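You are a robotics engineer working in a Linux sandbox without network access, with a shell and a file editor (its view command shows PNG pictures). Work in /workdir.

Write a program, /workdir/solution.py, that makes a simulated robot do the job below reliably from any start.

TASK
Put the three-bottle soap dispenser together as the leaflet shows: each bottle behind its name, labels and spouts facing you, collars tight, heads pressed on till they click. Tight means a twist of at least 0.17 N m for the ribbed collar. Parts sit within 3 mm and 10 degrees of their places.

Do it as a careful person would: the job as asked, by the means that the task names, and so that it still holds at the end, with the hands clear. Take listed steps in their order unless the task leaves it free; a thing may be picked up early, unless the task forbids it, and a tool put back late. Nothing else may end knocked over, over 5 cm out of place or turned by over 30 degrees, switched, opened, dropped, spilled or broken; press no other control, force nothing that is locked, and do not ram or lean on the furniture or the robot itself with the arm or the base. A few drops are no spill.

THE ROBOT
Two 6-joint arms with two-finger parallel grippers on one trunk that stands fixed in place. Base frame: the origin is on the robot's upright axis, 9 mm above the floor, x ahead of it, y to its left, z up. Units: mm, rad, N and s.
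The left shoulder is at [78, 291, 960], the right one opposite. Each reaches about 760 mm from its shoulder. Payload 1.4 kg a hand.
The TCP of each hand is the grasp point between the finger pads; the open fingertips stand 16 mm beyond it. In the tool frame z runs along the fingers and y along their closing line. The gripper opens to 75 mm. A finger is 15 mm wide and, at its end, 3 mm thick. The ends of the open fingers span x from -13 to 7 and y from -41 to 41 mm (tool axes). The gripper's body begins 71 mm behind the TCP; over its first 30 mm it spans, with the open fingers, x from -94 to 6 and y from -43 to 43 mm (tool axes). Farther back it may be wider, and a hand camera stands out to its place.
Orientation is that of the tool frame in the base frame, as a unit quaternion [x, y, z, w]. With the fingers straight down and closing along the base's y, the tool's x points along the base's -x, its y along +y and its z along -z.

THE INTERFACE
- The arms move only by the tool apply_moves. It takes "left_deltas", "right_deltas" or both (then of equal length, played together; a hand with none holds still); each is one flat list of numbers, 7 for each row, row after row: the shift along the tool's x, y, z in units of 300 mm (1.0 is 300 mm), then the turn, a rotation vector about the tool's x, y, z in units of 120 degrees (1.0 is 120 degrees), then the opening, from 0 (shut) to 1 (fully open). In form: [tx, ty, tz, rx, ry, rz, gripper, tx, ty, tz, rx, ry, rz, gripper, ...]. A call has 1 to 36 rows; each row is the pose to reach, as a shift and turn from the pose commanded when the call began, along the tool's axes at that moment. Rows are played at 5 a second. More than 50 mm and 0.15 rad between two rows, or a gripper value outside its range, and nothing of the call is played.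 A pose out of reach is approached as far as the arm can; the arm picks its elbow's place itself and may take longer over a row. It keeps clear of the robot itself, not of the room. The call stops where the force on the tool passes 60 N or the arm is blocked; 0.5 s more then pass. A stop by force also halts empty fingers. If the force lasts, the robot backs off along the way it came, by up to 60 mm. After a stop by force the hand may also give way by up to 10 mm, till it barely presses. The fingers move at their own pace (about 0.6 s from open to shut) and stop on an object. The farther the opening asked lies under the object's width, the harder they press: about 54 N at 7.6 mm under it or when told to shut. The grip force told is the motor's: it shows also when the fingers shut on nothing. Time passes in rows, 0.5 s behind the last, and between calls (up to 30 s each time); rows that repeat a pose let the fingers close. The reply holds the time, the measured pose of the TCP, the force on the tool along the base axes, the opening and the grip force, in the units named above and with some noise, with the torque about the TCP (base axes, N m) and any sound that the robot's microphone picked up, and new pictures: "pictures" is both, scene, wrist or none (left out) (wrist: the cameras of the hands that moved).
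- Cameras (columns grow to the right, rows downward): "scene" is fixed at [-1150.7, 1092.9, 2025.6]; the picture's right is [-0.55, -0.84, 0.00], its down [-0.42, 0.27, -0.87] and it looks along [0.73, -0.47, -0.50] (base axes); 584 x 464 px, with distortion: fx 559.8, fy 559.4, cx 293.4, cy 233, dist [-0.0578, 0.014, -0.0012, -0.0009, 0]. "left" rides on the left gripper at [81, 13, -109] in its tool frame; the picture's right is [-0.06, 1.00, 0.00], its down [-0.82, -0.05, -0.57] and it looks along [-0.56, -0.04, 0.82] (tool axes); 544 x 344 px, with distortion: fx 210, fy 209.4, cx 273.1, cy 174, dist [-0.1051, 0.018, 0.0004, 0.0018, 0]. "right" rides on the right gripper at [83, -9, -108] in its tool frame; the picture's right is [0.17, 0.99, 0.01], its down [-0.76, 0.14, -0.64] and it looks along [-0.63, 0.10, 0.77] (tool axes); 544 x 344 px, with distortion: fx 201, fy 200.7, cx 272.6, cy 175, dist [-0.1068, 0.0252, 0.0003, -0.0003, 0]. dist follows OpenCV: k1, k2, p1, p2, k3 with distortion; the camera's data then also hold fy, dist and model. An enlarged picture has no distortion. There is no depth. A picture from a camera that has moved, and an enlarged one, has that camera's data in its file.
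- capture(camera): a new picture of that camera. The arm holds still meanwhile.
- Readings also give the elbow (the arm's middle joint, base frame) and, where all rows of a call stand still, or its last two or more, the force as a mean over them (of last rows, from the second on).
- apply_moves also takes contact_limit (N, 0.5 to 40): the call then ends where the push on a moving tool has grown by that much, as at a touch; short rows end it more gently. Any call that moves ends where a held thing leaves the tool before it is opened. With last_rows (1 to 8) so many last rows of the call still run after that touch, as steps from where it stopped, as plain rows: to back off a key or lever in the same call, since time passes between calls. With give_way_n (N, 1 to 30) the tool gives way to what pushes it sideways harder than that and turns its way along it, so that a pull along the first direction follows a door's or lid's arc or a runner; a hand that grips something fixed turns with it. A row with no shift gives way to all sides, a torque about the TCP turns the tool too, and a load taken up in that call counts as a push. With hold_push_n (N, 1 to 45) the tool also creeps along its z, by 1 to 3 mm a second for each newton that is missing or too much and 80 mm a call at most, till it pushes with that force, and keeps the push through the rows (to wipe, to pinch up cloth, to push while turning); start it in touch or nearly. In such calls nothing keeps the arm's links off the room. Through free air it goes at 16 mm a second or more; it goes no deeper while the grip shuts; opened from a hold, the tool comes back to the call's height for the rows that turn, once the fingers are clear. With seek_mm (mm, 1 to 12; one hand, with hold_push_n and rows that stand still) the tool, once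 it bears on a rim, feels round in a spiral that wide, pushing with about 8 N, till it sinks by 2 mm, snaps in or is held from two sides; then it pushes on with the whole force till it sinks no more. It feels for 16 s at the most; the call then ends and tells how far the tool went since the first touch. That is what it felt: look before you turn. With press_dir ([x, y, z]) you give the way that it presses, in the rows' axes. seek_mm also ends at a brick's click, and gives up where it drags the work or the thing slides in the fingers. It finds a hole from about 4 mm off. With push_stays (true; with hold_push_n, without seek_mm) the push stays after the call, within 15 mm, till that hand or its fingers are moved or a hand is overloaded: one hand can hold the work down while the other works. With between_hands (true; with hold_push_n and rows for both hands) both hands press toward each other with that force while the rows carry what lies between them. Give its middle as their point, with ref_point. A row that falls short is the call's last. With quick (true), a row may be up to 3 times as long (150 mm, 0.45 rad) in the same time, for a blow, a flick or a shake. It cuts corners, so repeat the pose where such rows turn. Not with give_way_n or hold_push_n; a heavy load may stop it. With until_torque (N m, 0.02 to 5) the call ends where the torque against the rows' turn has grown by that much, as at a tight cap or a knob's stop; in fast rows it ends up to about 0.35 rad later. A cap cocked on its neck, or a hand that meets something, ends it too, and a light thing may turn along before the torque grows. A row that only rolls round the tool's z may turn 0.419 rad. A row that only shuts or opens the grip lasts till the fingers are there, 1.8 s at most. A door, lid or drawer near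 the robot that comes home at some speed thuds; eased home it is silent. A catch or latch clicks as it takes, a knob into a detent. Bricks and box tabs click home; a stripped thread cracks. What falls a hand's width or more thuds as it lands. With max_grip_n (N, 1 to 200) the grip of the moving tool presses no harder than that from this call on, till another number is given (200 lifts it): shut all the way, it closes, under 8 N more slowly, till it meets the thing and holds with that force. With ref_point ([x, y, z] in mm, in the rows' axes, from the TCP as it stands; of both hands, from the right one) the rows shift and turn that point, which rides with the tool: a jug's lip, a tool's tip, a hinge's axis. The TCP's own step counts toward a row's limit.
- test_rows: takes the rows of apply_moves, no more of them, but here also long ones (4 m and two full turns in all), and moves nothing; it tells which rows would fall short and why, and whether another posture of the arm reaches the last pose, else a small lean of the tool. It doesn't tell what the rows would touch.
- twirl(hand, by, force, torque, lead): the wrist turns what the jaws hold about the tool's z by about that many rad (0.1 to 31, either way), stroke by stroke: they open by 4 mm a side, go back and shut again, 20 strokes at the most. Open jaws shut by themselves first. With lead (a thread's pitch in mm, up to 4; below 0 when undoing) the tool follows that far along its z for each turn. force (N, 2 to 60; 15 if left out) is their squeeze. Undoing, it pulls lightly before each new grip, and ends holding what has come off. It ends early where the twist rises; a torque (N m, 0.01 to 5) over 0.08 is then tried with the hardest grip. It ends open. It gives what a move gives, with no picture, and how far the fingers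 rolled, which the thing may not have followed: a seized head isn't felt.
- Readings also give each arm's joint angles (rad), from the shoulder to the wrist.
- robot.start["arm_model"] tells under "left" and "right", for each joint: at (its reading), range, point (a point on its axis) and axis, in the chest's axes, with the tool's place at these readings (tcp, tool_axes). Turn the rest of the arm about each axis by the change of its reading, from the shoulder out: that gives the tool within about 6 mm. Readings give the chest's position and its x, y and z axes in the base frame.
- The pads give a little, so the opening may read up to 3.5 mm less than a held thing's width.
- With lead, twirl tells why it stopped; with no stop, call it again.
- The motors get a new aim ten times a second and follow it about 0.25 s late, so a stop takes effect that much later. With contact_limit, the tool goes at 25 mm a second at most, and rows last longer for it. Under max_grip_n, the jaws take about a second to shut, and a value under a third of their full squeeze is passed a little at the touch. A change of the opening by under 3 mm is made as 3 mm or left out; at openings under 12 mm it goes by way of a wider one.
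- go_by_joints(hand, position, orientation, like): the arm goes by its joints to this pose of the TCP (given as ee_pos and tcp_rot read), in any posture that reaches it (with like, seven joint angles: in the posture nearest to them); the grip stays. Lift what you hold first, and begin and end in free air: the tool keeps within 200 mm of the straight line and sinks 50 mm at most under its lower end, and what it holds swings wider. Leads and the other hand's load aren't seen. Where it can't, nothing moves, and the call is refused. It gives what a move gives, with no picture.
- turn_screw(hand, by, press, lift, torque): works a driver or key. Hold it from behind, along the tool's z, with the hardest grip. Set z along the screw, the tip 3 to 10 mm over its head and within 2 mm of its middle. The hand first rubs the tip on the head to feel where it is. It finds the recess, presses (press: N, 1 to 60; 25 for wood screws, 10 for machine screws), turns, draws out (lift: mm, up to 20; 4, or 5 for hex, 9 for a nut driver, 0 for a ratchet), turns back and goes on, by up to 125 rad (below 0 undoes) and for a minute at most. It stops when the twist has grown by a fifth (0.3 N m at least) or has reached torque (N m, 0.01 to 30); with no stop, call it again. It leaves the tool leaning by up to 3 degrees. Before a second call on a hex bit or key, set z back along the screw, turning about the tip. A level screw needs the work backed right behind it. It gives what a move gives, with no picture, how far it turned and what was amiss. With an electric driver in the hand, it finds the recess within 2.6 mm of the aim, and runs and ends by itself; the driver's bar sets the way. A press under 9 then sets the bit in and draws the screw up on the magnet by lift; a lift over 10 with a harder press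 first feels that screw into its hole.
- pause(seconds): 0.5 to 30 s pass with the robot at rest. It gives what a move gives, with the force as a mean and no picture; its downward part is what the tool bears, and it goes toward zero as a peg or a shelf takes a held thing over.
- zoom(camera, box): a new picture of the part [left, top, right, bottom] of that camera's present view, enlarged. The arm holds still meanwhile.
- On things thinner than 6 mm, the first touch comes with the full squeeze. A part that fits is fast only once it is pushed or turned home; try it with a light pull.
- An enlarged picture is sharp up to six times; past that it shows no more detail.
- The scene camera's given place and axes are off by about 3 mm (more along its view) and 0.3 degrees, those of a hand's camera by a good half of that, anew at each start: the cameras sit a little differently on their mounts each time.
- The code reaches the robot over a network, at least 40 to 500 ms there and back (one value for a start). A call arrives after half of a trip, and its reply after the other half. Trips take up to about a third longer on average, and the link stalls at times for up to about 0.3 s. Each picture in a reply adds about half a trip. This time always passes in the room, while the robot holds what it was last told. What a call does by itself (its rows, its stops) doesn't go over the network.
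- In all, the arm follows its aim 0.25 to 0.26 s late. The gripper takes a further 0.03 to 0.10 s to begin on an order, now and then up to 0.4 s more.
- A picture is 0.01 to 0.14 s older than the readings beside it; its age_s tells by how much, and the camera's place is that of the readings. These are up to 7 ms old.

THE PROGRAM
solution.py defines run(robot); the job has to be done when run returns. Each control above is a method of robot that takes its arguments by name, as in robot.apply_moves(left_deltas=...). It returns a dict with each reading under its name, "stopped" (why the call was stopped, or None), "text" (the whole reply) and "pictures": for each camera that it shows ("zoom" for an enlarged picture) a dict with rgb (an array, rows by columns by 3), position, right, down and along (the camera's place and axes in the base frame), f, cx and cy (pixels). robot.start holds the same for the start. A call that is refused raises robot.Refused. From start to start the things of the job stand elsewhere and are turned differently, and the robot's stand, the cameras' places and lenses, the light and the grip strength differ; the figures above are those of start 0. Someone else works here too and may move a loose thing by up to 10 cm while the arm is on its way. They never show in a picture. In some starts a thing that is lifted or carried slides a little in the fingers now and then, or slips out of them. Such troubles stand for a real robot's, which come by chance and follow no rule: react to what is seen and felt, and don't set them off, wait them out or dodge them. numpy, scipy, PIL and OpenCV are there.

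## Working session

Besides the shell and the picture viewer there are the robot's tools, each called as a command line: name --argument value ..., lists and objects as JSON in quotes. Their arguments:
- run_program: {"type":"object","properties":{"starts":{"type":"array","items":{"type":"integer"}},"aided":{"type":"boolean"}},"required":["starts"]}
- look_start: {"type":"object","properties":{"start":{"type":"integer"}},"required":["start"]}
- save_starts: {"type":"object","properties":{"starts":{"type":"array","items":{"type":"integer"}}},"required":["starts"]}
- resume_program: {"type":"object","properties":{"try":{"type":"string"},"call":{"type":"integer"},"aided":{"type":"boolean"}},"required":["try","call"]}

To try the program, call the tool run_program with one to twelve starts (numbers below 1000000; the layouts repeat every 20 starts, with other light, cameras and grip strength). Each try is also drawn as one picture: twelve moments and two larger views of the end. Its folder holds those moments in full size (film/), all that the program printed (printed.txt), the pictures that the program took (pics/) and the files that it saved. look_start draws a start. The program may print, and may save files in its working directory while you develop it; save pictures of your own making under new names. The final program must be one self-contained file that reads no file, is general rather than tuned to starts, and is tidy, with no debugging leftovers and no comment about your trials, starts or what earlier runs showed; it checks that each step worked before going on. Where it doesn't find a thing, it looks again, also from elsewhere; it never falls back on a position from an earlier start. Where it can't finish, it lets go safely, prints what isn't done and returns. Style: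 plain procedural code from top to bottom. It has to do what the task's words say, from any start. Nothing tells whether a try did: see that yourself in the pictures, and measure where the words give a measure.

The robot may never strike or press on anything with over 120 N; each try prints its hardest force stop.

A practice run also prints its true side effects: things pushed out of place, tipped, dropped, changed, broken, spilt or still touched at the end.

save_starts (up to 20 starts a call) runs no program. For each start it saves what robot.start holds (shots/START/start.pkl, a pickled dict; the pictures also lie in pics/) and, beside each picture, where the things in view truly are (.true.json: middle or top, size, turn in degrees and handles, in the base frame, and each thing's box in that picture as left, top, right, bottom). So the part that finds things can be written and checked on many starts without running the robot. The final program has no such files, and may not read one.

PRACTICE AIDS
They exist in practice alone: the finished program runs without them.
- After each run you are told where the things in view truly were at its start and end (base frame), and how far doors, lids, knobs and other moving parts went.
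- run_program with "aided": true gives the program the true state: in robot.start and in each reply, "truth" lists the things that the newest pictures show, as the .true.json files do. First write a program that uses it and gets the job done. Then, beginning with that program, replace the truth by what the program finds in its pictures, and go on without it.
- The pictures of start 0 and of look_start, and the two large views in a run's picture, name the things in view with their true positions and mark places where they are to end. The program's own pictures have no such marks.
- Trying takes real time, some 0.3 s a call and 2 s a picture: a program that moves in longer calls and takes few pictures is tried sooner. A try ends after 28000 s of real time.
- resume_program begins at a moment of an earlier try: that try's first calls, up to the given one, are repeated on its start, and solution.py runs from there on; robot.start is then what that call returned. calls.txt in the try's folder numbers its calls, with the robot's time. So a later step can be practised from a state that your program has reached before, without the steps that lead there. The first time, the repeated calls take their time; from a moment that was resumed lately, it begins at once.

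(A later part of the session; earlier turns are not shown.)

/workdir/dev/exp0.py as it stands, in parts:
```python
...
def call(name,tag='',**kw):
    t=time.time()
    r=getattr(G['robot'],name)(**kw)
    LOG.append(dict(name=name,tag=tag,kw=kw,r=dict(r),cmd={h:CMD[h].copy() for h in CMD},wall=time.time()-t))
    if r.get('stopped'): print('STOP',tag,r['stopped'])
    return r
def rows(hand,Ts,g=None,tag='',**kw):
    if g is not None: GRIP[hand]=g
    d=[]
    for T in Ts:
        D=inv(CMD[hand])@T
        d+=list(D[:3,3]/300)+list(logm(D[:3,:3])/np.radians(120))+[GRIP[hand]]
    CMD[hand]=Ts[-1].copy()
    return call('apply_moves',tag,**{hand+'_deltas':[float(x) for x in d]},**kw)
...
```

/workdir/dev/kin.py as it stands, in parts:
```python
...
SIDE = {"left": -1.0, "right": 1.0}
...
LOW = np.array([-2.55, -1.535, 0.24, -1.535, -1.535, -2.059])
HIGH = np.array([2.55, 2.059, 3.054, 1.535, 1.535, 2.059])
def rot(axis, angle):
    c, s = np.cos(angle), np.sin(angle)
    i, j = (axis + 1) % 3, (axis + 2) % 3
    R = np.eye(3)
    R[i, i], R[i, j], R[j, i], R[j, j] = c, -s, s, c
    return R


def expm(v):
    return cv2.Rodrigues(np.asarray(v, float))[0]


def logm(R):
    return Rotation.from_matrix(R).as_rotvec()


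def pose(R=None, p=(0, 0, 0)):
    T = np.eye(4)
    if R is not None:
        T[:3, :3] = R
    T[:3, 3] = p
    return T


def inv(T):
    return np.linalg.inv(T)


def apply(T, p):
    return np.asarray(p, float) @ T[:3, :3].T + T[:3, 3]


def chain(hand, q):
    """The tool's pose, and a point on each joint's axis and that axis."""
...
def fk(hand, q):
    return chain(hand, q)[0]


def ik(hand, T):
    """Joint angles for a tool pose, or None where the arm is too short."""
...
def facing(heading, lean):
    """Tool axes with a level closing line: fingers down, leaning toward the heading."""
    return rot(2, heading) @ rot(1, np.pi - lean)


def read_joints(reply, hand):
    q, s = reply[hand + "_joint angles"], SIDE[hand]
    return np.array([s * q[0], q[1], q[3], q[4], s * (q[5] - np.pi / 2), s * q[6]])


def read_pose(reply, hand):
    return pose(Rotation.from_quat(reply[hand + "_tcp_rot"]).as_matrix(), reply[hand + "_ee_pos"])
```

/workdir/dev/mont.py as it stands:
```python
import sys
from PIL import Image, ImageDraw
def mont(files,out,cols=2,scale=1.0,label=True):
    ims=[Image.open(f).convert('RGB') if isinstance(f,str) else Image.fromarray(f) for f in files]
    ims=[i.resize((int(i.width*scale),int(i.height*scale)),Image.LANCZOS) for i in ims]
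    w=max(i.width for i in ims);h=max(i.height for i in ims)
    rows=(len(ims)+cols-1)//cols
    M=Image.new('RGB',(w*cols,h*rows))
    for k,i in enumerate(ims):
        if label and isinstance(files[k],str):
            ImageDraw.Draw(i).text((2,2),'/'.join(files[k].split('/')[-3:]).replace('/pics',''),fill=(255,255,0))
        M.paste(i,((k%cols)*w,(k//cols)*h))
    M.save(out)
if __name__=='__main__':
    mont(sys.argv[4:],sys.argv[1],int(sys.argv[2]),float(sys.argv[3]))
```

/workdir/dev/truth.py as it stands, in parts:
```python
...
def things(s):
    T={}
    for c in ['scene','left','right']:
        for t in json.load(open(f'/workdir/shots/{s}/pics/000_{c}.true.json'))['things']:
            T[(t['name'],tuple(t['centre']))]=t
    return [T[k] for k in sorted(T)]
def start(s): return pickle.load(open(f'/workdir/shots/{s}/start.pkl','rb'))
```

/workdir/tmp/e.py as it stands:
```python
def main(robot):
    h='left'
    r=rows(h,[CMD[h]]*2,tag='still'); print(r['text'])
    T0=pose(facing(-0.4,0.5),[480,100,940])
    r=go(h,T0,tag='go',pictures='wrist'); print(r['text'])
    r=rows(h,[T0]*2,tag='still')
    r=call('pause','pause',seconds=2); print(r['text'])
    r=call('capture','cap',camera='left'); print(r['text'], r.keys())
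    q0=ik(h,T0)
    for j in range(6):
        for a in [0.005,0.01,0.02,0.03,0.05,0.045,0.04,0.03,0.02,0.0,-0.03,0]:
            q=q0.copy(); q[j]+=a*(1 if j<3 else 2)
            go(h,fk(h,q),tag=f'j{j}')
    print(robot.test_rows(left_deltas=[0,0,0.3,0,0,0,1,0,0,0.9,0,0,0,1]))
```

```bash
cd /workdir; cat >> dev/kin.py <<'EOF'


def jacobian(hand, q, point=None):
    """Shift of a point that rides with the tool (mm) and the tool's turn, for each joint."""
    T, points, axes = chain(hand, q)
    point = T[:3, 3] if point is None else point
    return np.vstack([np.cross(axes, point - points).T, axes.T])
EOF
cat > tmp/a.py <<'EOF'
import sys,pickle; sys.path.insert(0,'dev')
from kin import *
np.set_printoptions(precision=2,suppress=True,linewidth=200)
L=pickle.load(open('runs/004_start2/log.pkl','rb'))
h='left'
D=[];Tq=[]
for i,e in enumerate(L):
    r=e['r']
    if h+'_ee_pos' not in r: continue
    T=read_pose(r,h);qc=ik(h,e['cmd'][h]);q=read_joints(r,h)
    J=jacobian(h,q); J[:3]/=1000
    D.append(q-qc);Tq.append(J.T@np.r_[r[h+'_ft_force'],r[h+'_ft_torque']])
D=np.array(D);Tq=np.array(Tq)
for j in range(6):
    p=np.polyfit(D[:,j],Tq[:,j],1);print(j,p,np.std(Tq[:,j]-np.polyval(p,D[:,j])).round(3),np.std(Tq[:,j]).round(3))
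print([round(e['wall'],2) for e in L[:12]],sum(e['wall'] for e in L))
print([repr(L[5]['r']['pictures']['left'][k]) for k in ('position','right','f','cx','dist')])
EOF
python3 tmp/a.py
```

```text
0 [-1.33 -0.12] 0.262 0.262
1 [-19.6    0.04] 0.636 0.647
2 [130.82  -0.02] 1.208 1.418
3 [-60.3    0.38] 0.98 1.009
4 [10.04  0.05] 0.094 0.099
5 [ 9.82 -0.  ] 0.045 0.054
[0, 0.61, 2.0, 0.66, 1.34, 0.54, 0.5, 0.52, 0.49, 0.48, 0.5, 0.47] 45.47870111465454
['array([371.1, 156.5, 999.4])', 'array([0.5 , 0.86, 0.06])', '235.4', '283.3', 'array([-0.12,  0.02,  0.  ,  0.  ,  0.  ])']
```

View /workdir/runs/004_start2/film.png

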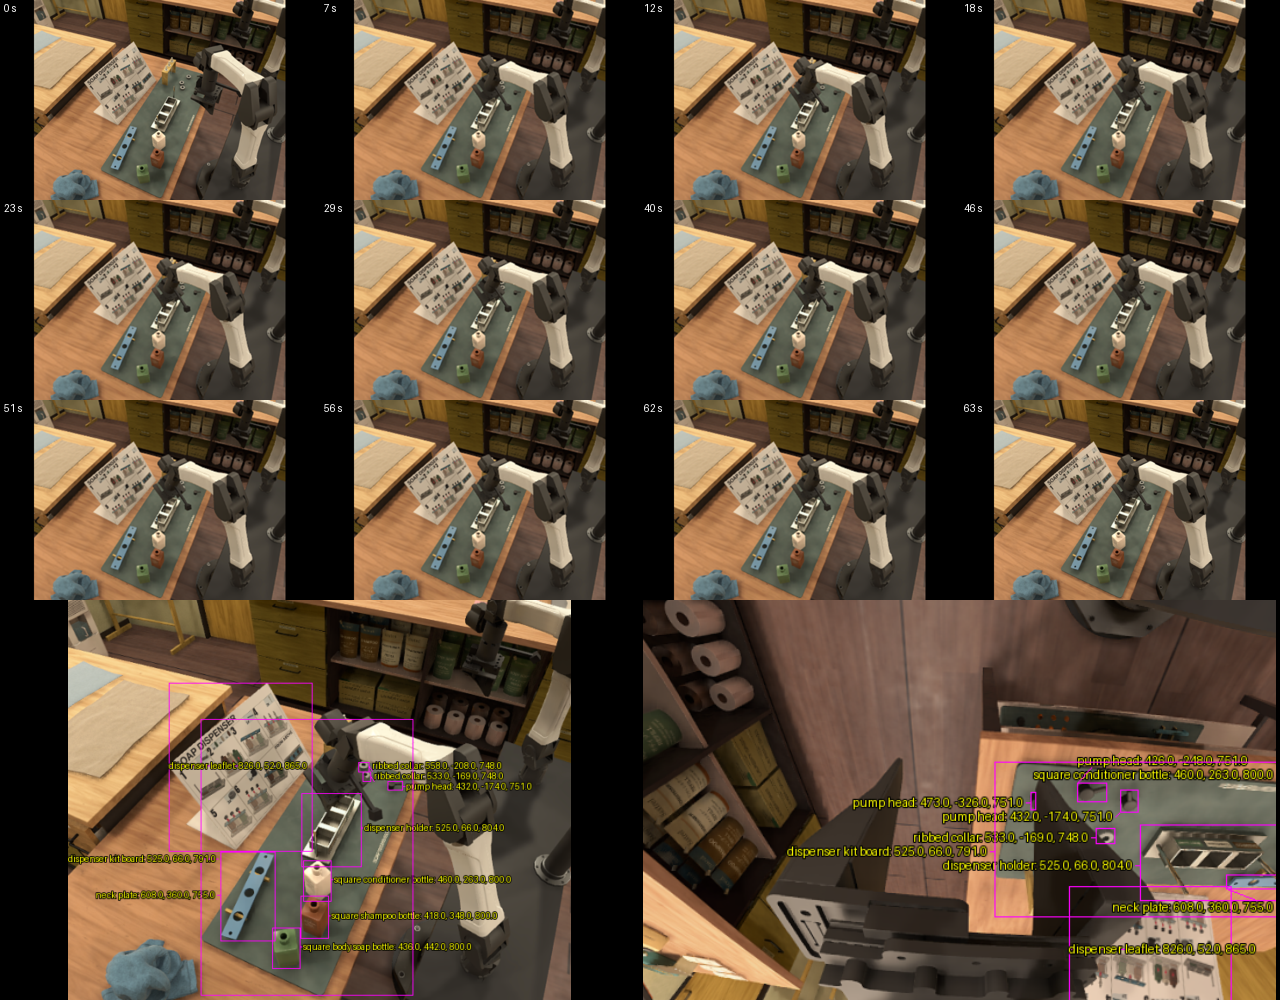

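```bash
cd /workdir; cat > dev/cam.py <<'EOF'


def camera_pose(picture):
    R = np.array([picture["right"], picture["down"], picture["along"]], float).T
    u, _, vt = np.linalg.svd(R)
    return pose(u @ vt, picture["position"])


def to_pixels(picture, points):
    """Pixels of points that are given in the camera's axes."""
    z = np.maximum(points[..., 2], 1.0)
    x, y = points[..., 0] / z, points[..., 1] / z
    if picture.get("dist") is not None:
        k1, k2, p1, p2, k3 = picture["dist"]
        r2 = np.minimum(x * x + y * y, 6.0)
        k = 1 + r2 * (k1 + r2 * (k2 + r2 * k3))
        x, y = x * k + 2 * p1 * x * y + p2 * (r2 + 2 * x * x), y * k + p1 * (r2 + 2 * y * y) + 2 * p2 * x * y
    return np.stack([picture["f"] * x + picture["cx"], picture.get("fy", picture["f"]) * y + picture["cy"]], -1)
EOF
cat > tmp/e.py <<'EOF'
def goq(h,q,**kw):
    a=ik(h,CMD[h]); n=2
    while True:
        Ts=[fk(h,a+(q-a)*k/n) for k in range(n+1)]
        if all(np.linalg.norm(A[:3,3]-B[:3,3])<40 and np.linalg.norm(logm(A[:3,:3].T@B[:3,:3]))<.13 for A,B in zip(Ts,Ts[1:])): break
        n+=1
    return rows(h,Ts[1:]+[Ts[-1]]*2,**kw)
def ok(q): return q is not None and (q>LOW+[.05,.05,.35,.08,.05,.05]).all() and (q<HIGH-.08).all()
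def zoom_at(name,pic,P,k,tag):
    u=to_pixels(pic,apply(inv(camera_pose(pic)),P)); H,W=pic['rgb'].shape[:2]
    w,hh=W/k/2,H/k/2
    u=np.clip(u,[w,hh],[W-w,H-hh])
    return call('zoom',tag,camera=name,box=[int(u[0]-w),int(u[1]-hh),int(u[0]+w),int(u[1]+hh)])
def main(robot):
    tr=robot.start['truth']
    B=[t for t in tr if t['name']=='dispenser holder'][0]
    K=pose(rot(2,np.radians(B['yaw'])),B['centre'][:2]+[B['foot_top_z'][0]])
    rng=np.random.default_rng(1)
    park={h:np.array([-SIDE[h]*.7,0.0,1.7,1.3,0,0]) for h in SIDE}
    for h in SIDE: r=goq(h,park[h],tag='park',pictures='scene')
    sp=r['pictures']['scene']
    for p in [(0,0,40),(-280,0,40),(290,0,40)]: zoom_at('scene',sp,apply(K,p),3.5,'scenez')
    for h in SIDE:
        n=0
        while n<22:
            p=apply(K,[SIDE[h]*rng.uniform(-80,330),rng.uniform(-100,80),rng.uniform(185,240)])
            hd=np.arctan2(p[1]+300*SIDE[h],p[0]-60)+rng.uniform(-.9,.9)
            q=ik(h,pose(facing(hd,rng.uniform(0,.85)),p))
            if not ok(q): continue
            r=goq(h,q,g=float(rng.choice([1,0.4,0.0])),tag='cal'+h,pictures='wrist'); n+=1
        for name,tgt,dh,back,up,k in ([('holder',(0,0,30),0,60,130,1.5),('holder',(0,0,30),.6,0,140,1.5),('bottles',(-270,-60,60),0,70,110,1.5),('plate',(-280,110,15),0,50,150,1.5)] if h=='left' else
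                         [('holder',(0,0,30),-.3,110,70,1.5),('stems',(288,105,90),0,90,50,2.2),('small',(280,-50,10),0,30,70,1.7),('small',(280,-50,10),0,90,50,2.5)]):
            t=apply(K,tgt); hd=np.arctan2(t[1]+300*SIDE[h],t[0]-60)+dh
            p=t+[-back*np.cos(hd),-back*np.sin(hd),up]
            for lean in np.arange(np.arctan2(back,up)-.4,1.2,.05):
                q=ik(h,pose(facing(hd,lean),p))
                if ok(q): break
            r=goq(h,q,g=1.0,tag='cal'+h,pictures='wrist')
            zoom_at(h,r['pictures'][h],t,k,name)
            zoom_at(h,r['pictures'][h],t,k*2,name)
        goq(h,ik(h,pose(CMD[h][:3,:3],CMD[h][:3,3]*[.9,.9,1]+[0,0,60])),tag='up')
        goq(h,park[h],tag='park')
EOF
cat dev/kin.py dev/cam.py dev/exp0.py tmp/e.py > solution.py
```

```text
(no output)
```

run_program --starts '[2,5,18]' --aided true

```text
start 2: the program ran to its end; ended at 144 s after 77 calls; force stops 0; side effects: none; picture: runs/005_start2/film.png
truly, at the start (base frame, mm): square shampoo bottle middle [418.0, 348.0, 800.0], turned -176.0 degrees; pump stem middle [657.0, -172.0, 813.0], turned 58.0 degrees; square conditioner bottle middle [460.0, 263.0, 800.0], turned 161.0 degrees; pump stem middle [661.0, -219.0, 813.0], turned 104.0 degrees; square body soap bottle middle [436.0, 442.0, 800.0], turned 129.0 degrees; pump stem middle [666.0, -267.0, 813.0], turned -42.0 degrees; neck plate middle [608.0, 360.0, 755.0], turned 103.0 degrees; ribbed collar middle [533.0, -169.0, 748.0], turned -73.0 degrees; pump head middle [432.0, -174.0, 751.0], turned -60.0 degrees; ribbed collar middle [558.0, -208.0, 748.0], turned -32.0 degrees; pump head middle [426.0, -248.0, 751.0], turned -150.0 degrees; ribbed collar middle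 [542.0, -285.0, 748.0], turned -73.0 degrees; pump head middle [473.0, -326.0, 751.0], turned 128.0 degrees; dispenser holder middle [525.0, 66.0, 804.0], turned -85.0 degrees; dispenser kit board middle [525.0, 66.0, 791.0], turned -85.0 degrees
truly, at the end (base frame, mm): pump stem middle [657.0, -172.0, 813.0], turned 58.0 degrees; square conditioner bottle middle [460.0, 263.0, 800.0], turned 161.0 degrees; pump stem middle [661.0, -219.0, 813.0], turned 104.0 degrees; square body soap bottle middle [436.0, 442.0, 800.0], turned 129.0 degrees; pump stem middle [666.0, -267.0, 813.0], turned -42.0 degrees; neck plate middle [608.0, 360.0, 755.0], turned 103.0 degrees; ribbed collar middle [533.0, -169.0, 748.0], turned -73.0 degrees; pump head middle [432.0, -174.0, 751.0], turned -60.0 degrees; ribbed collar middle [558.0, -208.0, 748.0], turned -32.0 degrees; pump head middle [426.0, -248.0, 751.0], turned -150.0 degrees; ribbed collar middle [542.0, -285.0, 748.0], turned -73.0 degrees; pump head middle [473.0, -326.0, 751.0], turned 128.0 degrees

start 5: the program ran to its end; ended at 161 s after 77 calls; force stops 0; side effects: none; picture: runs/005_start5/film.png
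truly, at the start (base frame, mm): square shampoo bottle middle [325.0, 562.0, 804.0], turned 116.0 degrees; pump stem middle [611.0, 78.0, 817.0], turned -160.0 degrees; square conditioner bottle middle [356.0, 435.0, 804.0], turned -62.0 degrees; pump stem middle [620.0, 32.0, 817.0], turned 74.0 degrees; square body soap bottle middle [309.0, 637.0, 804.0], turned -76.0 degrees; pump stem middle [610.0, -31.0, 816.0], turned 70.0 degrees; neck plate middle [510.0, 588.0, 760.0], turned 117.0 degrees; ribbed collar middle [507.0, 57.0, 753.0], turned -34.0 degrees; pump head middle [440.0, 71.0, 756.0], turned 93.0 degrees; ribbed collar middle [493.0, -12.0, 753.0], turned 88.0 degrees; pump head middle [416.0, 8.0, 756.0], turned -151.0 degrees; ribbed collar middle [537.0, -49.0, 753.0], turned 58.0 degrees; pump head middle [437.0, -109.0, 756.0], turned -54.0 degrees; dispenser holder middle [458.0, 296.0, 808.0], turned -79.0 degrees; dispenser kit board middle [458.0, 296.0, 795.0], turned -79.0 degrees
truly, at the end (base frame, mm): square shampoo bottle middle [325.0, 562.0, 804.0], turned 116.0 degrees; pump stem middle [611.0, 78.0, 817.0], turned -160.0 degrees; square conditioner bottle middle [356.0, 435.0, 804.0], turned -62.0 degrees; pump stem middle [620.0, 32.0, 817.0], turned 74.0 degrees; square body soap bottle middle [309.0, 637.0, 804.0], turned -76.0 degrees; pump stem middle [610.0, -31.0, 816.0], turned 70.0 degrees; neck plate middle [510.0, 588.0, 760.0], turned 117.0 degrees; ribbed collar middle [507.0, 57.0, 753.0], turned -34.0 degrees; pump head middle [440.0, 71.0, 756.0], turned 93.0 degrees; ribbed collar middle [493.0, -12.0, 753.0], turned 88.0 degrees; pump head middle [416.0, 8.0, 756.0], turned -151.0 degrees; ribbed collar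 middle [537.0, -49.0, 753.0], turned 58.0 degrees; pump head middle [437.0, -109.0, 756.0], turned -54.0 degrees; dispenser holder middle [458.0, 296.0, 808.0], turned -79.0 degrees; dispenser kit board middle [458.0, 296.0, 795.0], turned -79.0 degrees

start 18: the program ran to its end; ended at 152 s after 77 calls; force stops 0; side effects: none; picture: runs/005_start18/film.png
truly, at the start (base frame, mm): square shampoo bottle middle [437.0, 189.0, 806.0], turned -80.0 degrees; pump stem middle [556.0, -246.0, 818.0], turned 120.0 degrees; square conditioner bottle middle [490.0, 374.0, 806.0], turned 153.0 degrees; pump stem middle [550.0, -291.0, 818.0], turned -161.0 degrees; square body soap bottle middle [444.0, 304.0, 806.0], turned -31.0 degrees; pump stem middle [544.0, -337.0, 818.0], turned -77.0 degrees; neck plate middle [629.0, 271.0, 761.0], turned -114.0 degrees; ribbed collar middle [422.0, -187.0, 755.0], turned -168.0 degrees; pump head middle [369.0, -202.0, 757.0], turned -124.0 degrees; ribbed collar middle [412.0, -277.0, 755.0], turned 38.0 degrees; pump head middle [358.0, -256.0, 757.0], turned 25.0 degrees; ribbed collar middle [408.0, -371.0, 755.0], turned 97.0 degrees; pump head middle [346.0, -353.0, 757.0], turned -11.0 degrees; dispenser holder middle [483.0, 8.0, 809.0], turned -97.0 degrees; dispenser kit board middle [483.0, 8.0, 796.0], turned -97.0 degrees
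truly, at the end (base frame, mm): square shampoo bottle middle [437.0, 189.0, 806.0], turned -80.0 degrees; pump stem middle [556.0, -246.0, 818.0], turned 120.0 degrees; square conditioner bottle middle [490.0, 374.0, 806.0], turned 153.0 degrees; pump stem middle [550.0, -291.0, 818.0], turned -161.0 degrees; square body soap bottle middle [444.0, 304.0, 806.0], turned -31.0 degrees; pump stem middle [544.0, -337.0, 818.0], turned -77.0 degrees; neck plate middle [629.0, 271.0, 761.0], turned -114.0 degrees; ribbed collar middle [422.0, -187.0, 755.0], turned -168.0 degrees; pump head middle [369.0, -202.0, 757.0], turned -124.0 degrees; ribbed collar middle [412.0, -277.0, 755.0], turned 38.0 degrees; pump head middle [358.0, -256.0, 757.0], turned 25.0 degrees; ribbed collar middle [408.0, -371.0, 755.0], turned 97.0 degrees; pump head middle [346.0, -353.0, 757.0], turned -11.0 degrees
```

```bash
cd /workdir; ls runs; df -h /workdir | tail -1
```

```text
002_start1
003_start1
004_start2
005_start18
005_start2
005_start5
/dev/vda        252G  1.6G   80G   2% /
```

```bash
cd /workdir; cat > tmp/a.py <<'EOF'
import sys,pickle; sys.path.insert(0,'dev')
from mont import mont
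L=pickle.load(open('runs/005_start18/log.pkl','rb'))
print(sum(e['wall'] for e in L))
ims=[e['r']['pictures']['zoom']['rgb'][::-1,::-1] for e in L if e['name']=='zoom' and e['tag']!='scenez']
print([(i,e['tag'],round(e['wall'],1)) for i,e in enumerate(L) if e['name']=='zoom'])
mont([ims[k] for k in (0,1,3,4,5,7,8,9,10,11,13,14)],'tmp/a.png',3,1.0)
EOF
python3 tmp/a.py
```

```text
121.87118124961853
[(3, 'scenez', 0.5), (4, 'scenez', 0.5), (5, 'scenez', 0.5), (29, 'holder', 0.4), (30, 'holder', 0.4), (32, 'holder', 0.4), (33, 'holder', 0.4), (35, 'bottles', 0.5), (36, 'bottles', 0.4), (38, 'plate', 0.4), (39, 'plate', 0.4), (65, 'holder', 0.4), (66, 'holder', 0.4), (68, 'stems', 0.6), (69, 'stems', 0.4), (71, 'small', 0.5), (72, 'small', 0.4), (74, 'small', 0.4), (75, 'small', 0.5)]
```

View /workdir/tmp/a.png

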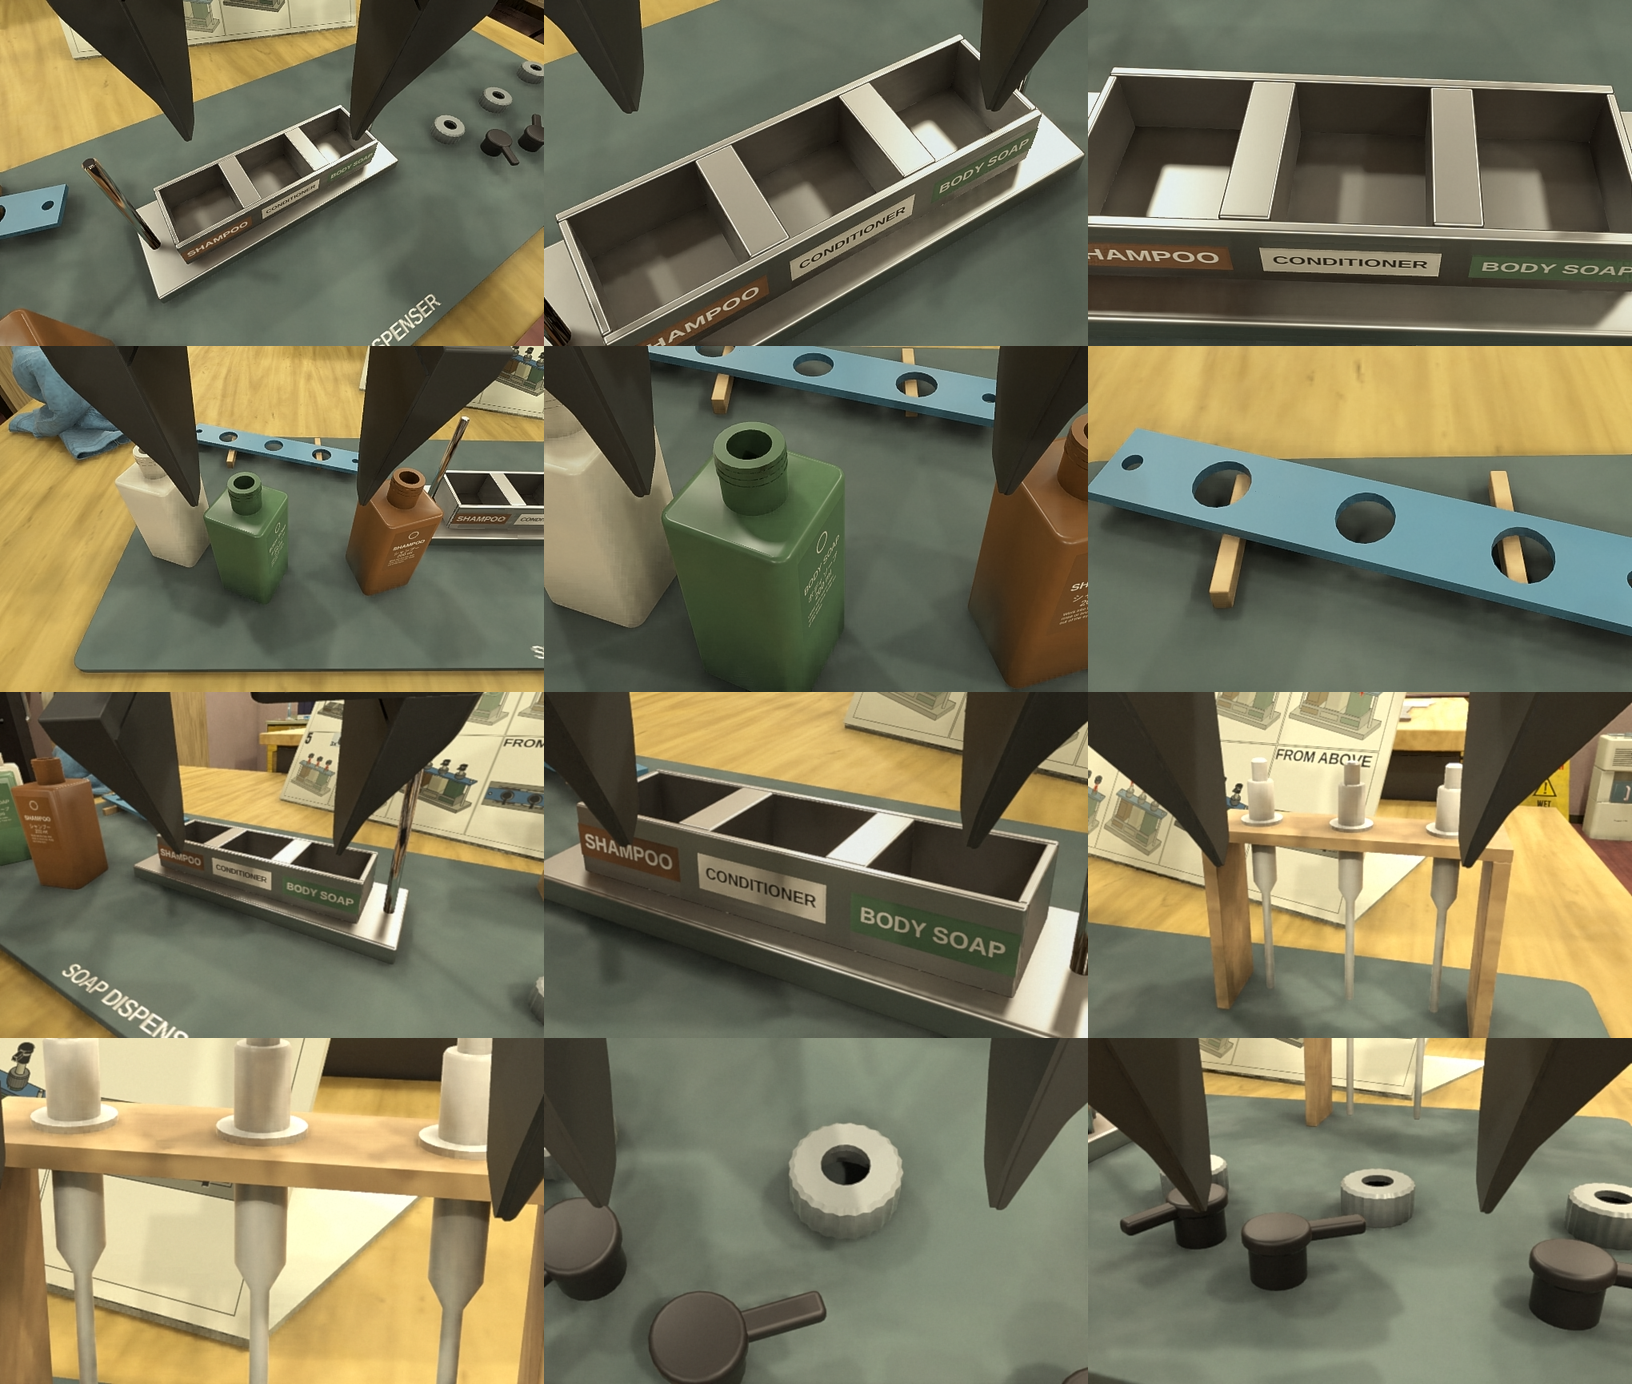

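```bash
cd /workdir; cat > dev/edges.py <<'EOF'


def box(x0, x1, y0, y1, z0, z1, rounding=0.0, edges="all"):
    return {"kind": "box", "low": np.array([x0, y0, z0], float), "high": np.array([x1, y1, z1], float), "rounding": rounding, "edges": edges}


def rod(radius, z0, z1, x=0.0, rounding=0.0, edges="all"):
    return {"kind": "rod", "low": np.array([x - radius, -radius, z0], float), "high": np.array([x + radius, radius, z1], float), "rounding": rounding, "edges": edges}


def hole(radius, z, x=0.0):
    return dict(rod(radius, z, z, x), kind="hole")


def unit(v):
    return v / np.maximum(np.linalg.norm(v, axis=-1, keepdims=True), 1e-9)


def spread(low, high, step):
    n = int(np.clip(round((high - low) / step + 0.013), 1, 90))
    return low + (high - low) * (np.arange(n) + 0.5) / n


def shape_edges(shape, eye, step):
    """Points on the edges that a shape turns to the eye, their outward normals, and which are on its outline."""
    r = shape["rounding"]
    low, high = shape["low"] + r, shape["high"] - r
    middle, axes = (low + high) / 2, np.eye(3)
    runs = []
    if shape["kind"] == "box":
        for a in range(3):
            b, c = (a + 1) % 3, (a + 2) % 3
            if high[a] - low[a] < 3:
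                continue
            along = spread(low[a], high[a], step)
            for sb in (-1, 1):
                for sc in (-1, 1):
                    p = np.tile(middle + (sb * axes[b] + sc * axes[c]) * (high - middle), (len(along), 1))
                    p[:, a] = along
                    runs.append((p, sb * axes[b], sc * axes[c]))
    else:
        radius = high[1]
        angle = spread(0, 2 * np.pi, min(step / radius, 0.5))
        radial = np.stack([np.cos(angle), np.sin(angle), 0 * angle], 1)
        runs.append(([middle[0], 0, high[2]] + radius * radial, axes[2], radial))
        if shape["kind"] == "rod":
            runs.append(([middle[0], 0, low[2]] + radius * radial, -axes[2], radial))
            flat = (eye - middle) * [1, 1, 0]
            swing = np.arccos(min(1.0, radius / max(np.linalg.norm(flat), 1e-6)))
            z = spread(low[2], high[2], step)
            for sign in (-1, 1):
                normal = rot(2, sign * swing) @ unit(flat)
                p = [middle[0], 0, 0] + radius * normal + z[:, None] * axes[2]
                runs.append((p, rot(2, 0.7) @ normal, rot(2, -0.7) @ normal))
    points, first, second = (np.concatenate([np.broadcast_to(run[k], run[0].shape) for run in runs]) for k in range(3))
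    sight = unit(eye - points)
    one, two = (first * sight).sum(1), (second * sight).sum(1)
    outline = (one > 0) != (two > 0)
    keep = outline | ((one > 0) & (shape["edges"] == "all") & (r < 0.6))
    if shape["kind"] == "hole":
        keep, outline = one > 0, np.zeros(len(one), bool)
    normals = unit(np.cross(np.cross(first, second), sight))
    normals *= np.where((normals * (first + second)).sum(1) < 0, -1, 1)[:, None]
    tangents = unit(np.cross(first, second))
    return (points + r * normals)[keep], normals[keep], tangents[keep], outline[keep]


def blocked(shape, eye, points, grow=0.0):
    """Which points the shape hides from the eye."""
    shrink = 0.25 + 0.6 * shape["rounding"] - grow
    low, high = shape["low"] + shrink, shape["high"] - shrink
    if shape["kind"] == "hole" or (high <= low).any():
        return np.zeros(len(points), bool)
    ray = points - eye
    ray = np.where(np.abs(ray) < 1e-6, 1e-6, ray)
    a, b = (low - eye) / ray, (high - eye) / ray
    enter, leave = np.minimum(a, b).max(1), np.maximum(a, b).min(1)
    if shape["kind"] == "rod":
        offset = eye[:2] - (low + high)[:2] / 2
        square = (ray[:, :2] ** 2).sum(1)
        nearest = -(ray[:, :2] @ offset) / square
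        half = np.sqrt(np.maximum(nearest ** 2 - (offset @ offset - high[1] ** 2) / square, 0))
        enter, leave = np.maximum(enter, nearest - half), np.minimum(leave, nearest + half)
    return (enter < leave) & (enter < 1) & (leave > 0)


def hidden(things, eye, points):
    out = np.zeros(len(points), bool)
    for shapes, T in things:
        back = inv(T)
        e, p = apply(back, eye), apply(back, points)
        for shape in shapes:
            out |= blocked(shape, e, p)
    return out


def sample(image, pixels):
    pixels = np.asarray(pixels, np.float32)
    flat = pixels.reshape(-1, 2)
    pad = -len(flat) % 1000 if len(flat) else 1000
    grid = np.vstack([flat, np.zeros((pad, 2), np.float32)]).reshape(-1, 1000, 2)
    out = cv2.remap(image, grid, None, cv2.INTER_LINEAR, borderMode=cv2.BORDER_REPLICATE)
    return out.reshape((-1,) + image.shape[2:])[:len(flat)].reshape(pixels.shape[:-1] + image.shape[2:])


def project(view, points):
    return to_pixels(view, apply(inv(view["T"]), points))


def in_sight(view, points, others=()):
    local = apply(inv(view["T"]), points)
    pixels = to_pixels(view, local)
    height, width = view["rgb"].shape[:2]
    ok = (local[:, 2] > 20) & (np.hypot(local[:, 0], local[:, 1]) < 2.2 * local[:, 2])
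    ok &= (pixels > 4).all(1) & (pixels < [width - 5, height - 5]).all(1)
    ok &= sample(view["mask"], pixels) == 0
    ok[ok] = ~hidden(others, view["T"][:3, 3], points[ok])
    return ok


def model_edges(view, shapes, T, others, step):
    """The visible edges of a thing, in its own axes."""
    eye = apply(inv(T), view["T"][:3, 3])
    parts = [shape_edges(shape, eye, step) for shape in shapes if shape["edges"]]
    edges = [np.concatenate(column) for column in zip(*parts)]
    ok = in_sight(view, apply(T, edges[0]), [(shapes, T)] + list(others))
    return [column[ok] for column in edges]


def edge_pixels(view, M, edges):
    """Where edges lie in the picture, and their outward normals there; M takes them to the camera's axes."""
    points, normals, tangents, _ = edges
    pixels = to_pixels(view, apply(M, points))
    along = unit(to_pixels(view, apply(M, points + 0.1 * tangents)) - pixels)
    across = along[:, ::-1] * [1, -1]
    outward = to_pixels(view, apply(M, points + 0.1 * normals)) - pixels
    return pixels, across * np.where((across * outward).sum(1) < 0, -1, 1)[:, None]


def find_steps(image, pixels, across, reach, signed=False):
    """The strongest steps of colour across each edge point: their offsets in pixels and their strengths."""
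    offsets = np.arange(-reach - 2, reach + 2.1, 0.5)
    along = across[:, ::-1] * [1, -1]
    grid = pixels[:, None, None] + offsets[None, :, None, None] * across[:, None, None] + np.array([-2, -0.7, 0.7, 2])[:, None] * along[:, None, None]
    values = sample(image, grid).reshape(grid.shape[:3] + (-1 if len(pixels) else 1,))
    profile = values.mean(2)
    slope = (profile[:, 4:] + profile[:, 3:-1] - profile[:, 1:-3] - profile[:, :-4]) / 3
    skew = np.linalg.norm(values[:, 2:-2, 3] - values[:, 2:-2, 0], axis=-1) / 4
    size = np.maximum(-slope[..., 0], 0) if signed else np.linalg.norm(slope, axis=-1)
    a, b, c = size[:, :-2], size[:, 1:-1], size[:, 2:]
    strength = np.where((b > a) & (b >= c), np.maximum(b - 1.5 * skew[:, 1:-1], 0), 0)
    place = offsets[3:-3] + 0.25 * np.clip((a - c) / np.minimum(a - 2 * b + c, -1e-6), -1, 1)
    best = np.argsort(-strength, axis=1)[:, :4]
    return np.take_along_axis(place, best, 1), np.take_along_axis(strength, best, 1)
EOF
cat > tmp/a.py <<'EOF'
exec(open('dev/kin.py').read()+open('dev/cam.py').read()+open('dev/edges.py').read())
import sys,pickle; sys.path.insert(0,'dev')
from mont import mont
MAT=[box(-423,423,-159,159,-2,0,edges='outline')]
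HOLDER=[box(-120,120,-40.7,40.7,0,8),box(-88,88,-28,-25,8,38),box(-88,88,25,28,8,38),box(-88,-85,-25,25,8,38),box(85,88,-25,25,8,38),box(-35,-25,-25,25,8,38),box(25,35,-25,25,8,38),rod(4,8,125,-108),rod(4,8,125,108)]
ims=[]
for run in ('2','5','18'):
  L=pickle.load(open(f'runs/005_start{run}/log.pkl','rb'))
  B=[t for t in L[0]['r']['truth'] if t['name']=='dispenser holder'][0]
  s=[t for t in L[0]['r']['truth'] if t['name']=='dispenser kit board'][0]['size'][0]/846
  K=pose(rot(2,np.radians(B['yaw'])),B['centre'][:2]+[B['foot_top_z'][0]])
  for i,c in [(0,'left'),(28,'left'),(64,'right')]:
    v=dict(L[i]['r']['pictures'][c]); v['T']=inv(K)@camera_pose(v); v['T'][:3,3]/=s; v['mask']=np.zeros(v['rgb'].shape[:2],np.uint8)
    e=model_edges(v,MAT+HOLDER,np.eye(4),[],4)
    im=v['rgb'].copy()
    for u in project(v,e[0]): im[int(u[1]+.5),int(u[0]+.5)]=(255,0,255)
    ims.append(im[::-1,::-1])
mont(ims,'tmp/a.png',3,1)
EOF
python3 tmp/a.py
```

```text
(no output)
```

View /workdir/tmp/a.png

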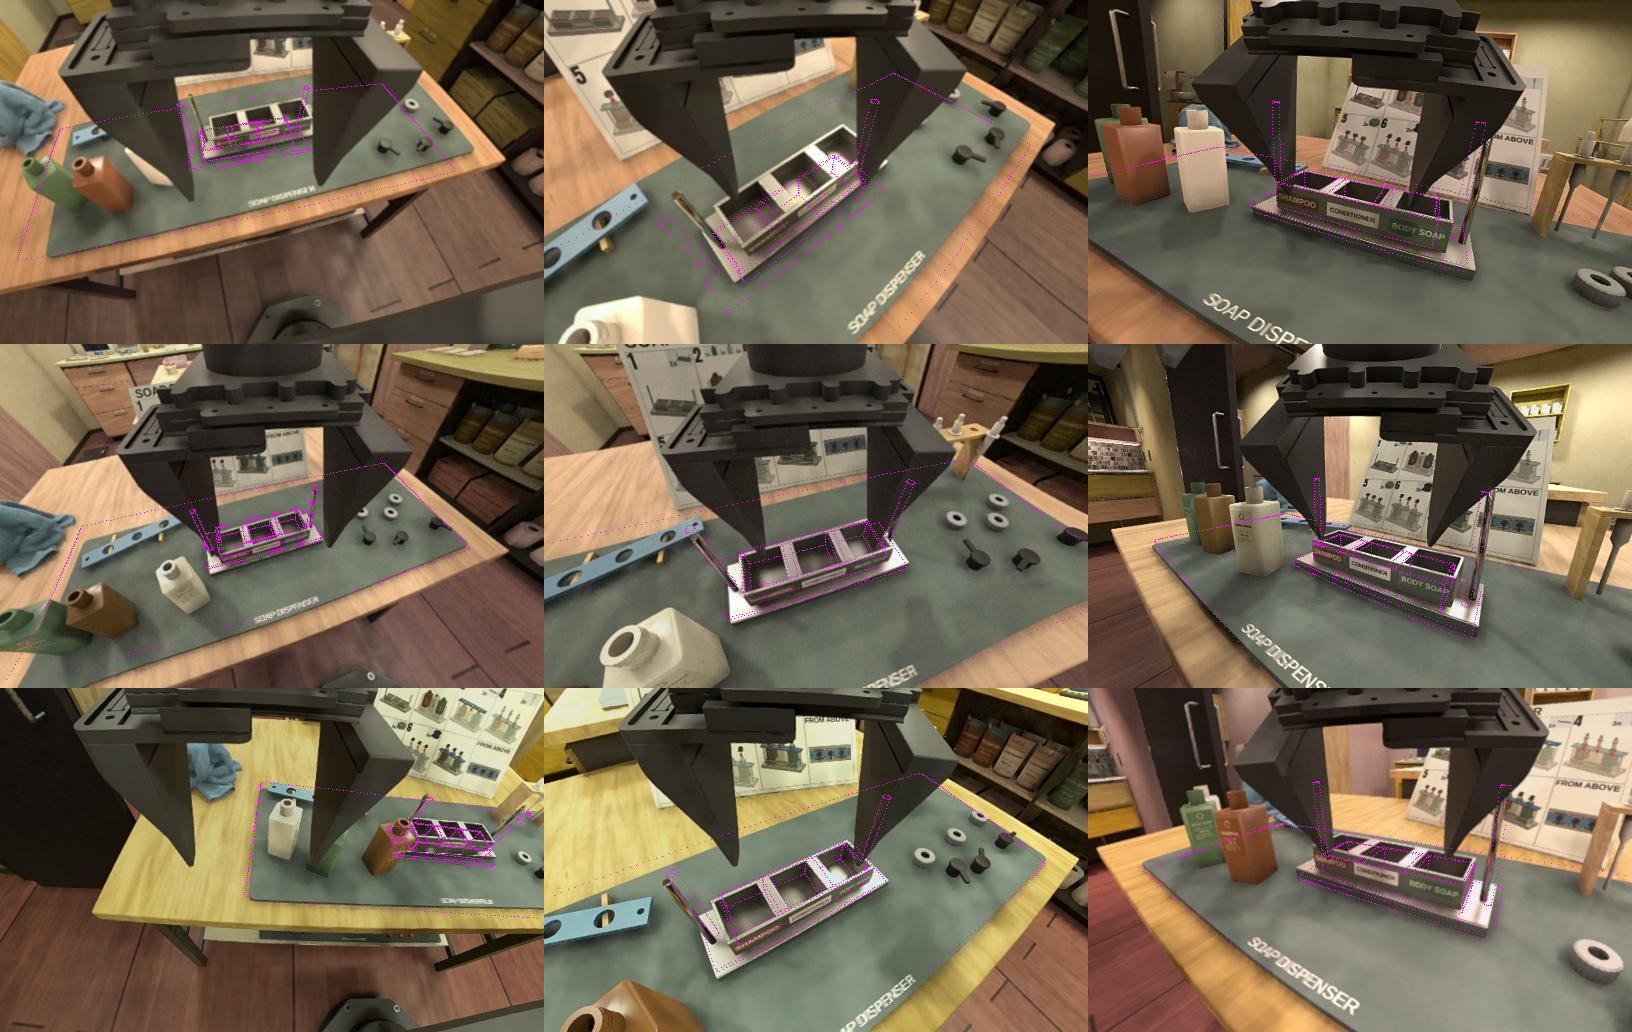

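```bash
cd /workdir; cat >> dev/edges.py <<'EOF'


def fit(jobs, sigma, reaches, x=None):
    """Finds the parameters, with prior widths sigma, that lay the models' edges on the pictures' edges.

    A job names a view, shapes, what hides them, and poses(x): the poses of the camera and of the shapes.
    Gives the parameters, their information matrix and, for each job, the edge points found and looked for.
    """
    sigma = np.asarray(sigma, float)
    x = np.zeros(len(sigma)) if x is None else np.array(x, float)
    prior = np.diag(sigma ** -2)
    for reach in reaches:
        columns = []
        for number, job in enumerate(jobs):
            camera, T = job["poses"](x)
            view, M = dict(job["view"], T=camera), inv(camera) @ T
            edges = model_edges(view, job["shapes"], T, job.get("others", ()), job.get("step") or 4 * np.linalg.norm(M[:3, 3]) / view["f"])
            if "cue" in job:
                edges = [column[edges[3]] for column in edges]
            pixels, across = edge_pixels(view, M, edges)
            slopes = []
            for nudge in np.diag(sigma * 1e-3):
                camera, T = job["poses"](x + nudge)
                slopes.append(((to_pixels(view, apply(inv(camera) @ T, edges[0])) - pixels) * across).sum(1) / nudge.sum())
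            blur = np.hypot(0.45, job.get("slack", 0.08) * view["f"] / np.linalg.norm(apply(M, edges[0]), axis=1))
            steps = find_steps(job.get("cue", view["tone"]), pixels, across, reach, "cue" in job)
            columns.append((np.array(slopes).T, blur, np.full(len(blur), number)) + steps)
        J, blur, owner, place, strength = (np.concatenate(column) for column in zip(*columns))
        trust = strength ** 2 / (strength ** 2 + 9.0) * (0.6 + 0.4 * strength / np.maximum(strength[:, :1], 1e-6))
        change, index = np.zeros(len(x)), np.arange(len(J))
        for width in (0.7, 0.5, 0.35, 0.25, 0.18, 0.18):
            scale = np.hypot(blur, width * reach)
            misses = place - (J @ change)[:, None]
            weights = trust / (1 + (misses / scale[:, None]) ** 2 / 2) ** 2
            choice = weights.argmax(1)
            weight = weights[index, choice] / (3 * scale) ** 2
            information = J.T @ (J * weight[:, None])
            change = np.linalg.solve(information + prior, J.T @ (weight * place[index, choice]) - prior @ x)
        x = x + change
    good = (np.abs(misses[index, choice]) < 2.2 * blur) & (strength[index, choice] > 1.5)
    return x, information, np.array([(good[owner == k].sum(), (owner == k).sum()) for k in range(len(jobs))])


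def shifted(T, x):
    """A pose shifted by x[:3] and turned about its own origin by x[3:], both along the outer axes."""
    return pose(expm(x[3:6]) @ T[:3, :3], T[:3, 3] + x[:3])
EOF
cat > dev/off.py <<'EOF'
exec(open('/workdir/dev/kin.py').read()+open('/workdir/dev/cam.py').read()+open('/workdir/dev/edges.py').read())
import sys,pickle,time; sys.path.insert(0,'/workdir/dev')
from mont import mont
np.set_printoptions(precision=2,suppress=True,linewidth=200)
I4=np.eye(4)
def hand_hulls(w):
    out=[]
    for s in (-1,1):
        P=np.array([(4,-1,17),(-6,-1,17),(4,4,17),(-6,4,17),(7,-1,5),(7,6,5),(-80,-1,-65),(-5,-1,-70),(-2,45,-70),(-85,45,-70),(-2,45,-85),(-85,45,-85)],float)
        P[:,1]=s*(P[:,1]+w/2); out.append(P)
    out.append(np.array([(x,y,z) for x in(-94,6) for y in(-max(55,w/2+45),max(55,w/2+45)) for z in(-70,-130)],float))
    return out
def mkview(pic,tool=None,w=75):
    v=dict(pic); v['tone']=cv2.GaussianBlur(16*np.sqrt(v['rgb'].astype(np.float32)+10),(0,0),0.6)
    v['mask']=np.zeros(v['rgb'].shape[:2],np.uint8)
    if tool is not None:
        M=inv(camera_pose(v))@tool
        for P in hand_hulls(w):
            P=np.vstack([P]+[(P+p)/2 for p in P])
            cv2.fillConvexPoly(v['mask'],cv2.convexHull(to_pixels(v,apply(M,P)).astype(np.int32)),1)
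        v['mask']=cv2.dilate(v['mask'],np.ones((7,7),np.uint8))
    return v
def draw(v,things,step=None,im=None,col=(255,0,255),k=1):
    im=cv2.resize(v['rgb'],None,fx=k,fy=k,interpolation=cv2.INTER_CUBIC) if im is None else im
    for i,(sh,T) in enumerate(things):
        e=model_edges(v,sh,T,things[:i]+things[i+1:],step or 5*np.linalg.norm(v['T'][:3,3]-T[:3,3])/v['f'])
        for u in (project(v,apply(T,e[0]))+.5)*k: im[int(u[1]),int(u[0])]=col
    return im
def load(run):
    L=pickle.load(open(f'/workdir/runs/{run}/log.pkl','rb'))
    tr=L[0]['r']['truth']
    B=[t for t in tr if t['name']=='dispenser holder'][0]
    s=[t for t in tr if t['name']=='dispenser kit board'][0]['size'][0]/846
    K=pose(rot(2,np.radians(B['yaw'])),B['centre'][:2]+[B['foot_top_z'][0]])
    V=[]
    for i,e in enumerate(L):
        if 'left_ee_pos' in e['r']: last=e['r']
        for c,p in e['r']['pictures'].items():
            h=e['kw']['camera'] if c=='zoom' else c
            v=mkview(p,read_pose(last,h),last[h+'_gripper_width']) if h in SIDE else mkview(p)
            v['T']=inv(K)@camera_pose(v); v['T'][:3,3]/=s; v['T0']=v['T'].copy()
            v.update(hand=h,i=i,tag=e['tag'],zoom=c=='zoom',r=last,cmd=e['cmd']); V.append(v)
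    return V,K,s,tr
EOF
cat > tmp/a.py <<'EOF'
exec(open('dev/off.py').read())
MAT=[box(-423,423,-159,159,-2,0,edges='outline')]
HOLDER=[box(-120,120,-40.7,40.7,0,8),box(-90,90,-28,-25,8,38),box(-90,90,25,28,8,38),box(-90,-87,-25,25,8,38),box(87,90,-25,25,8,38),box(-37,-25,-25,25,8,38),box(25,37,-25,25,8,38),rod(4,8,125,-108),rod(4,8,125,108)]
ims=[];out={}
for run in ('2','5','18'):
  V,K,s,tr=load('005_start'+run)
  for v in V:
    if v['zoom'] or v['hand']=='scene' or v['i']==0: continue
    T0=v['T']; ps=lambda x:(shifted(T0,x),I4); sg=[10]*3+[.06]*3
    t=time.time()
    cue=cv2.GaussianBlur(-v['tone'][...,0]+.5*v['tone'][...,2],(0,0),1.0)
    x,_,n=fit([dict(view=v,shapes=MAT,poses=ps,cue=cue,step=6)],sg,[30,15,6])
    x,H,n=fit([dict(view=v,shapes=MAT,poses=ps,cue=cue,step=6,slack=.3),dict(view=v,shapes=HOLDER,poses=ps,slack=.5)],sg,[8,4,2],x)
    v['T']=shifted(T0,x); out[run,v['i']]=(v['T'],n)
    if v['i']%6==0 or v['i'] in(28,64):print(run,v['i'],x[:3],np.degrees(x[3:]),n.ravel(),'%.2f'%(time.time()-t))
    if v['i'] in(28,64): ims.append(draw(v,[(MAT,I4),(HOLDER,I4)])[::-1,::-1])
pickle.dump(out,open('tmp/loc.pkl','wb'))
mont(ims,'tmp/a.png',2,1.3)
EOF
python3 tmp/a.py
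```

```text
2 6 [-2.42  0.38 -0.93] [-4.27  0.43 -0.7 ] [ 73  95 181 307] 0.04
2 12 [-0.64  1.65 -5.66] [-4.08 -0.8  -0.78] [149 163 180 311] 0.04
2 18 [-0.68  1.88 -1.66] [-4.04  3.68 -0.49] [ 93 110 265 450] 0.04
2 24 [-5.43  5.32 -0.45] [-4.26  2.38 -0.52] [111 129 290 456] 0.05
2 28 [-2.54 -1.67 -1.88] [-3.85  3.24 -0.23] [110 116 278 490] 0.04
2 42 [0.   1.46 1.65] [ 1.55 -0.42  0.37] [65 76  0  0] 0.03
2 48 [-0.64  1.45  1.01] [ 1.76 -0.72  0.86] [55 61  0  0] 0.03
2 54 [ -6.12  -7.51 -10.35] [ 3.58 -0.21  1.01] [136 173 251 453] 0.05
2 60 [-5.22 -6.1  -9.36] [ 4.87 -1.05  0.56] [120 183 270 407] 0.04
2 64 [-6.9  -3.86  2.68] [ 1.71 -0.76 -0.88] [ 30 122 210 457] 0.04
5 6 [ 2.58 -5.79 -0.08] [ 0.87  1.92 -1.79] [ 87 109   2   6] 0.03
5 12 [-10.89  -9.63  -3.15] [ 2.67  1.73 -2.01] [100 131 234 405] 0.04
5 18 [  2.98 -15.23  -1.3 ] [ 2.52  1.76 -2.55] [ 97 122 245 399] 0.04
5 24 [-2.7  -4.47 -3.3 ] [ 1.36  2.72 -0.21] [ 65  86  38 143] 0.03
5 28 [-2.82 -9.22 -0.1 ] [ 2.81  1.08 -2.21] [101 110 247 436] 0.04
5 42 [ -5.03 -11.34 -15.38] [ 2.5   1.02 -1.02] [111 172 268 445] 0.04
5 48 [ -5.56 -12.27 -10.64] [ 2.27  0.76 -1.22] [127 181 201 354] 0.05
5 54 [-4.11 -8.22 -9.85] [ 2.14  0.8  -1.22] [ 96 142 228 367] 0.04
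5 60 [ -1.85 -12.48 -14.54] [ 2.54  1.18 -1.19] [ 94 139 197 342] 0.04
5 64 [ -6.38  -2.3  -16.58] [ 2.08  0.62 -1.32] [ 74 153 283 463] 0.04
18 6 [ -3.61 -12.77  -2.88] [ 2.7   0.87 -2.05] [ 90 109 104 166] 0.03
18 12 [-4.67 -7.13 -2.66] [ 4.16  1.72 -1.47] [151 168 189 390] 0.04
18 18 [-1.02 -4.76 -4.83] [ 4.02  0.38 -1.47] [115 126 256 394] 0.04
18 24 [ 0.33 -6.4  -5.02] [ 3.96  0.81 -1.59] [131 141 282 441] 0.04
18 28 [ 2.89 -6.67 -8.18] [ 3.56  0.46 -1.67] [125 130 302 525] 0.04
18 42 [ 2.37  1.58 -1.8 ] [-0.05 -1.41  0.66] [77 93 35 53] 0.03
18 48 [ 2.4  -9.91 -9.16] [ 1.88 -1.52  0.58] [ 86 115 187 317] 0.04
18 54 [  8.32  -3.18 -14.62] [ 2.36 -0.76  0.93] [ 95 151 320 545] 0.05
18 60 [ 0.59 -2.84  0.  ] [-0.2  -1.5   0.93] [76 90  9 17] 0.03
18 64 [  1.07   4.19 -14.32] [ 2.26 -1.47  0.44] [ 90 148 274 463] 0.04
```

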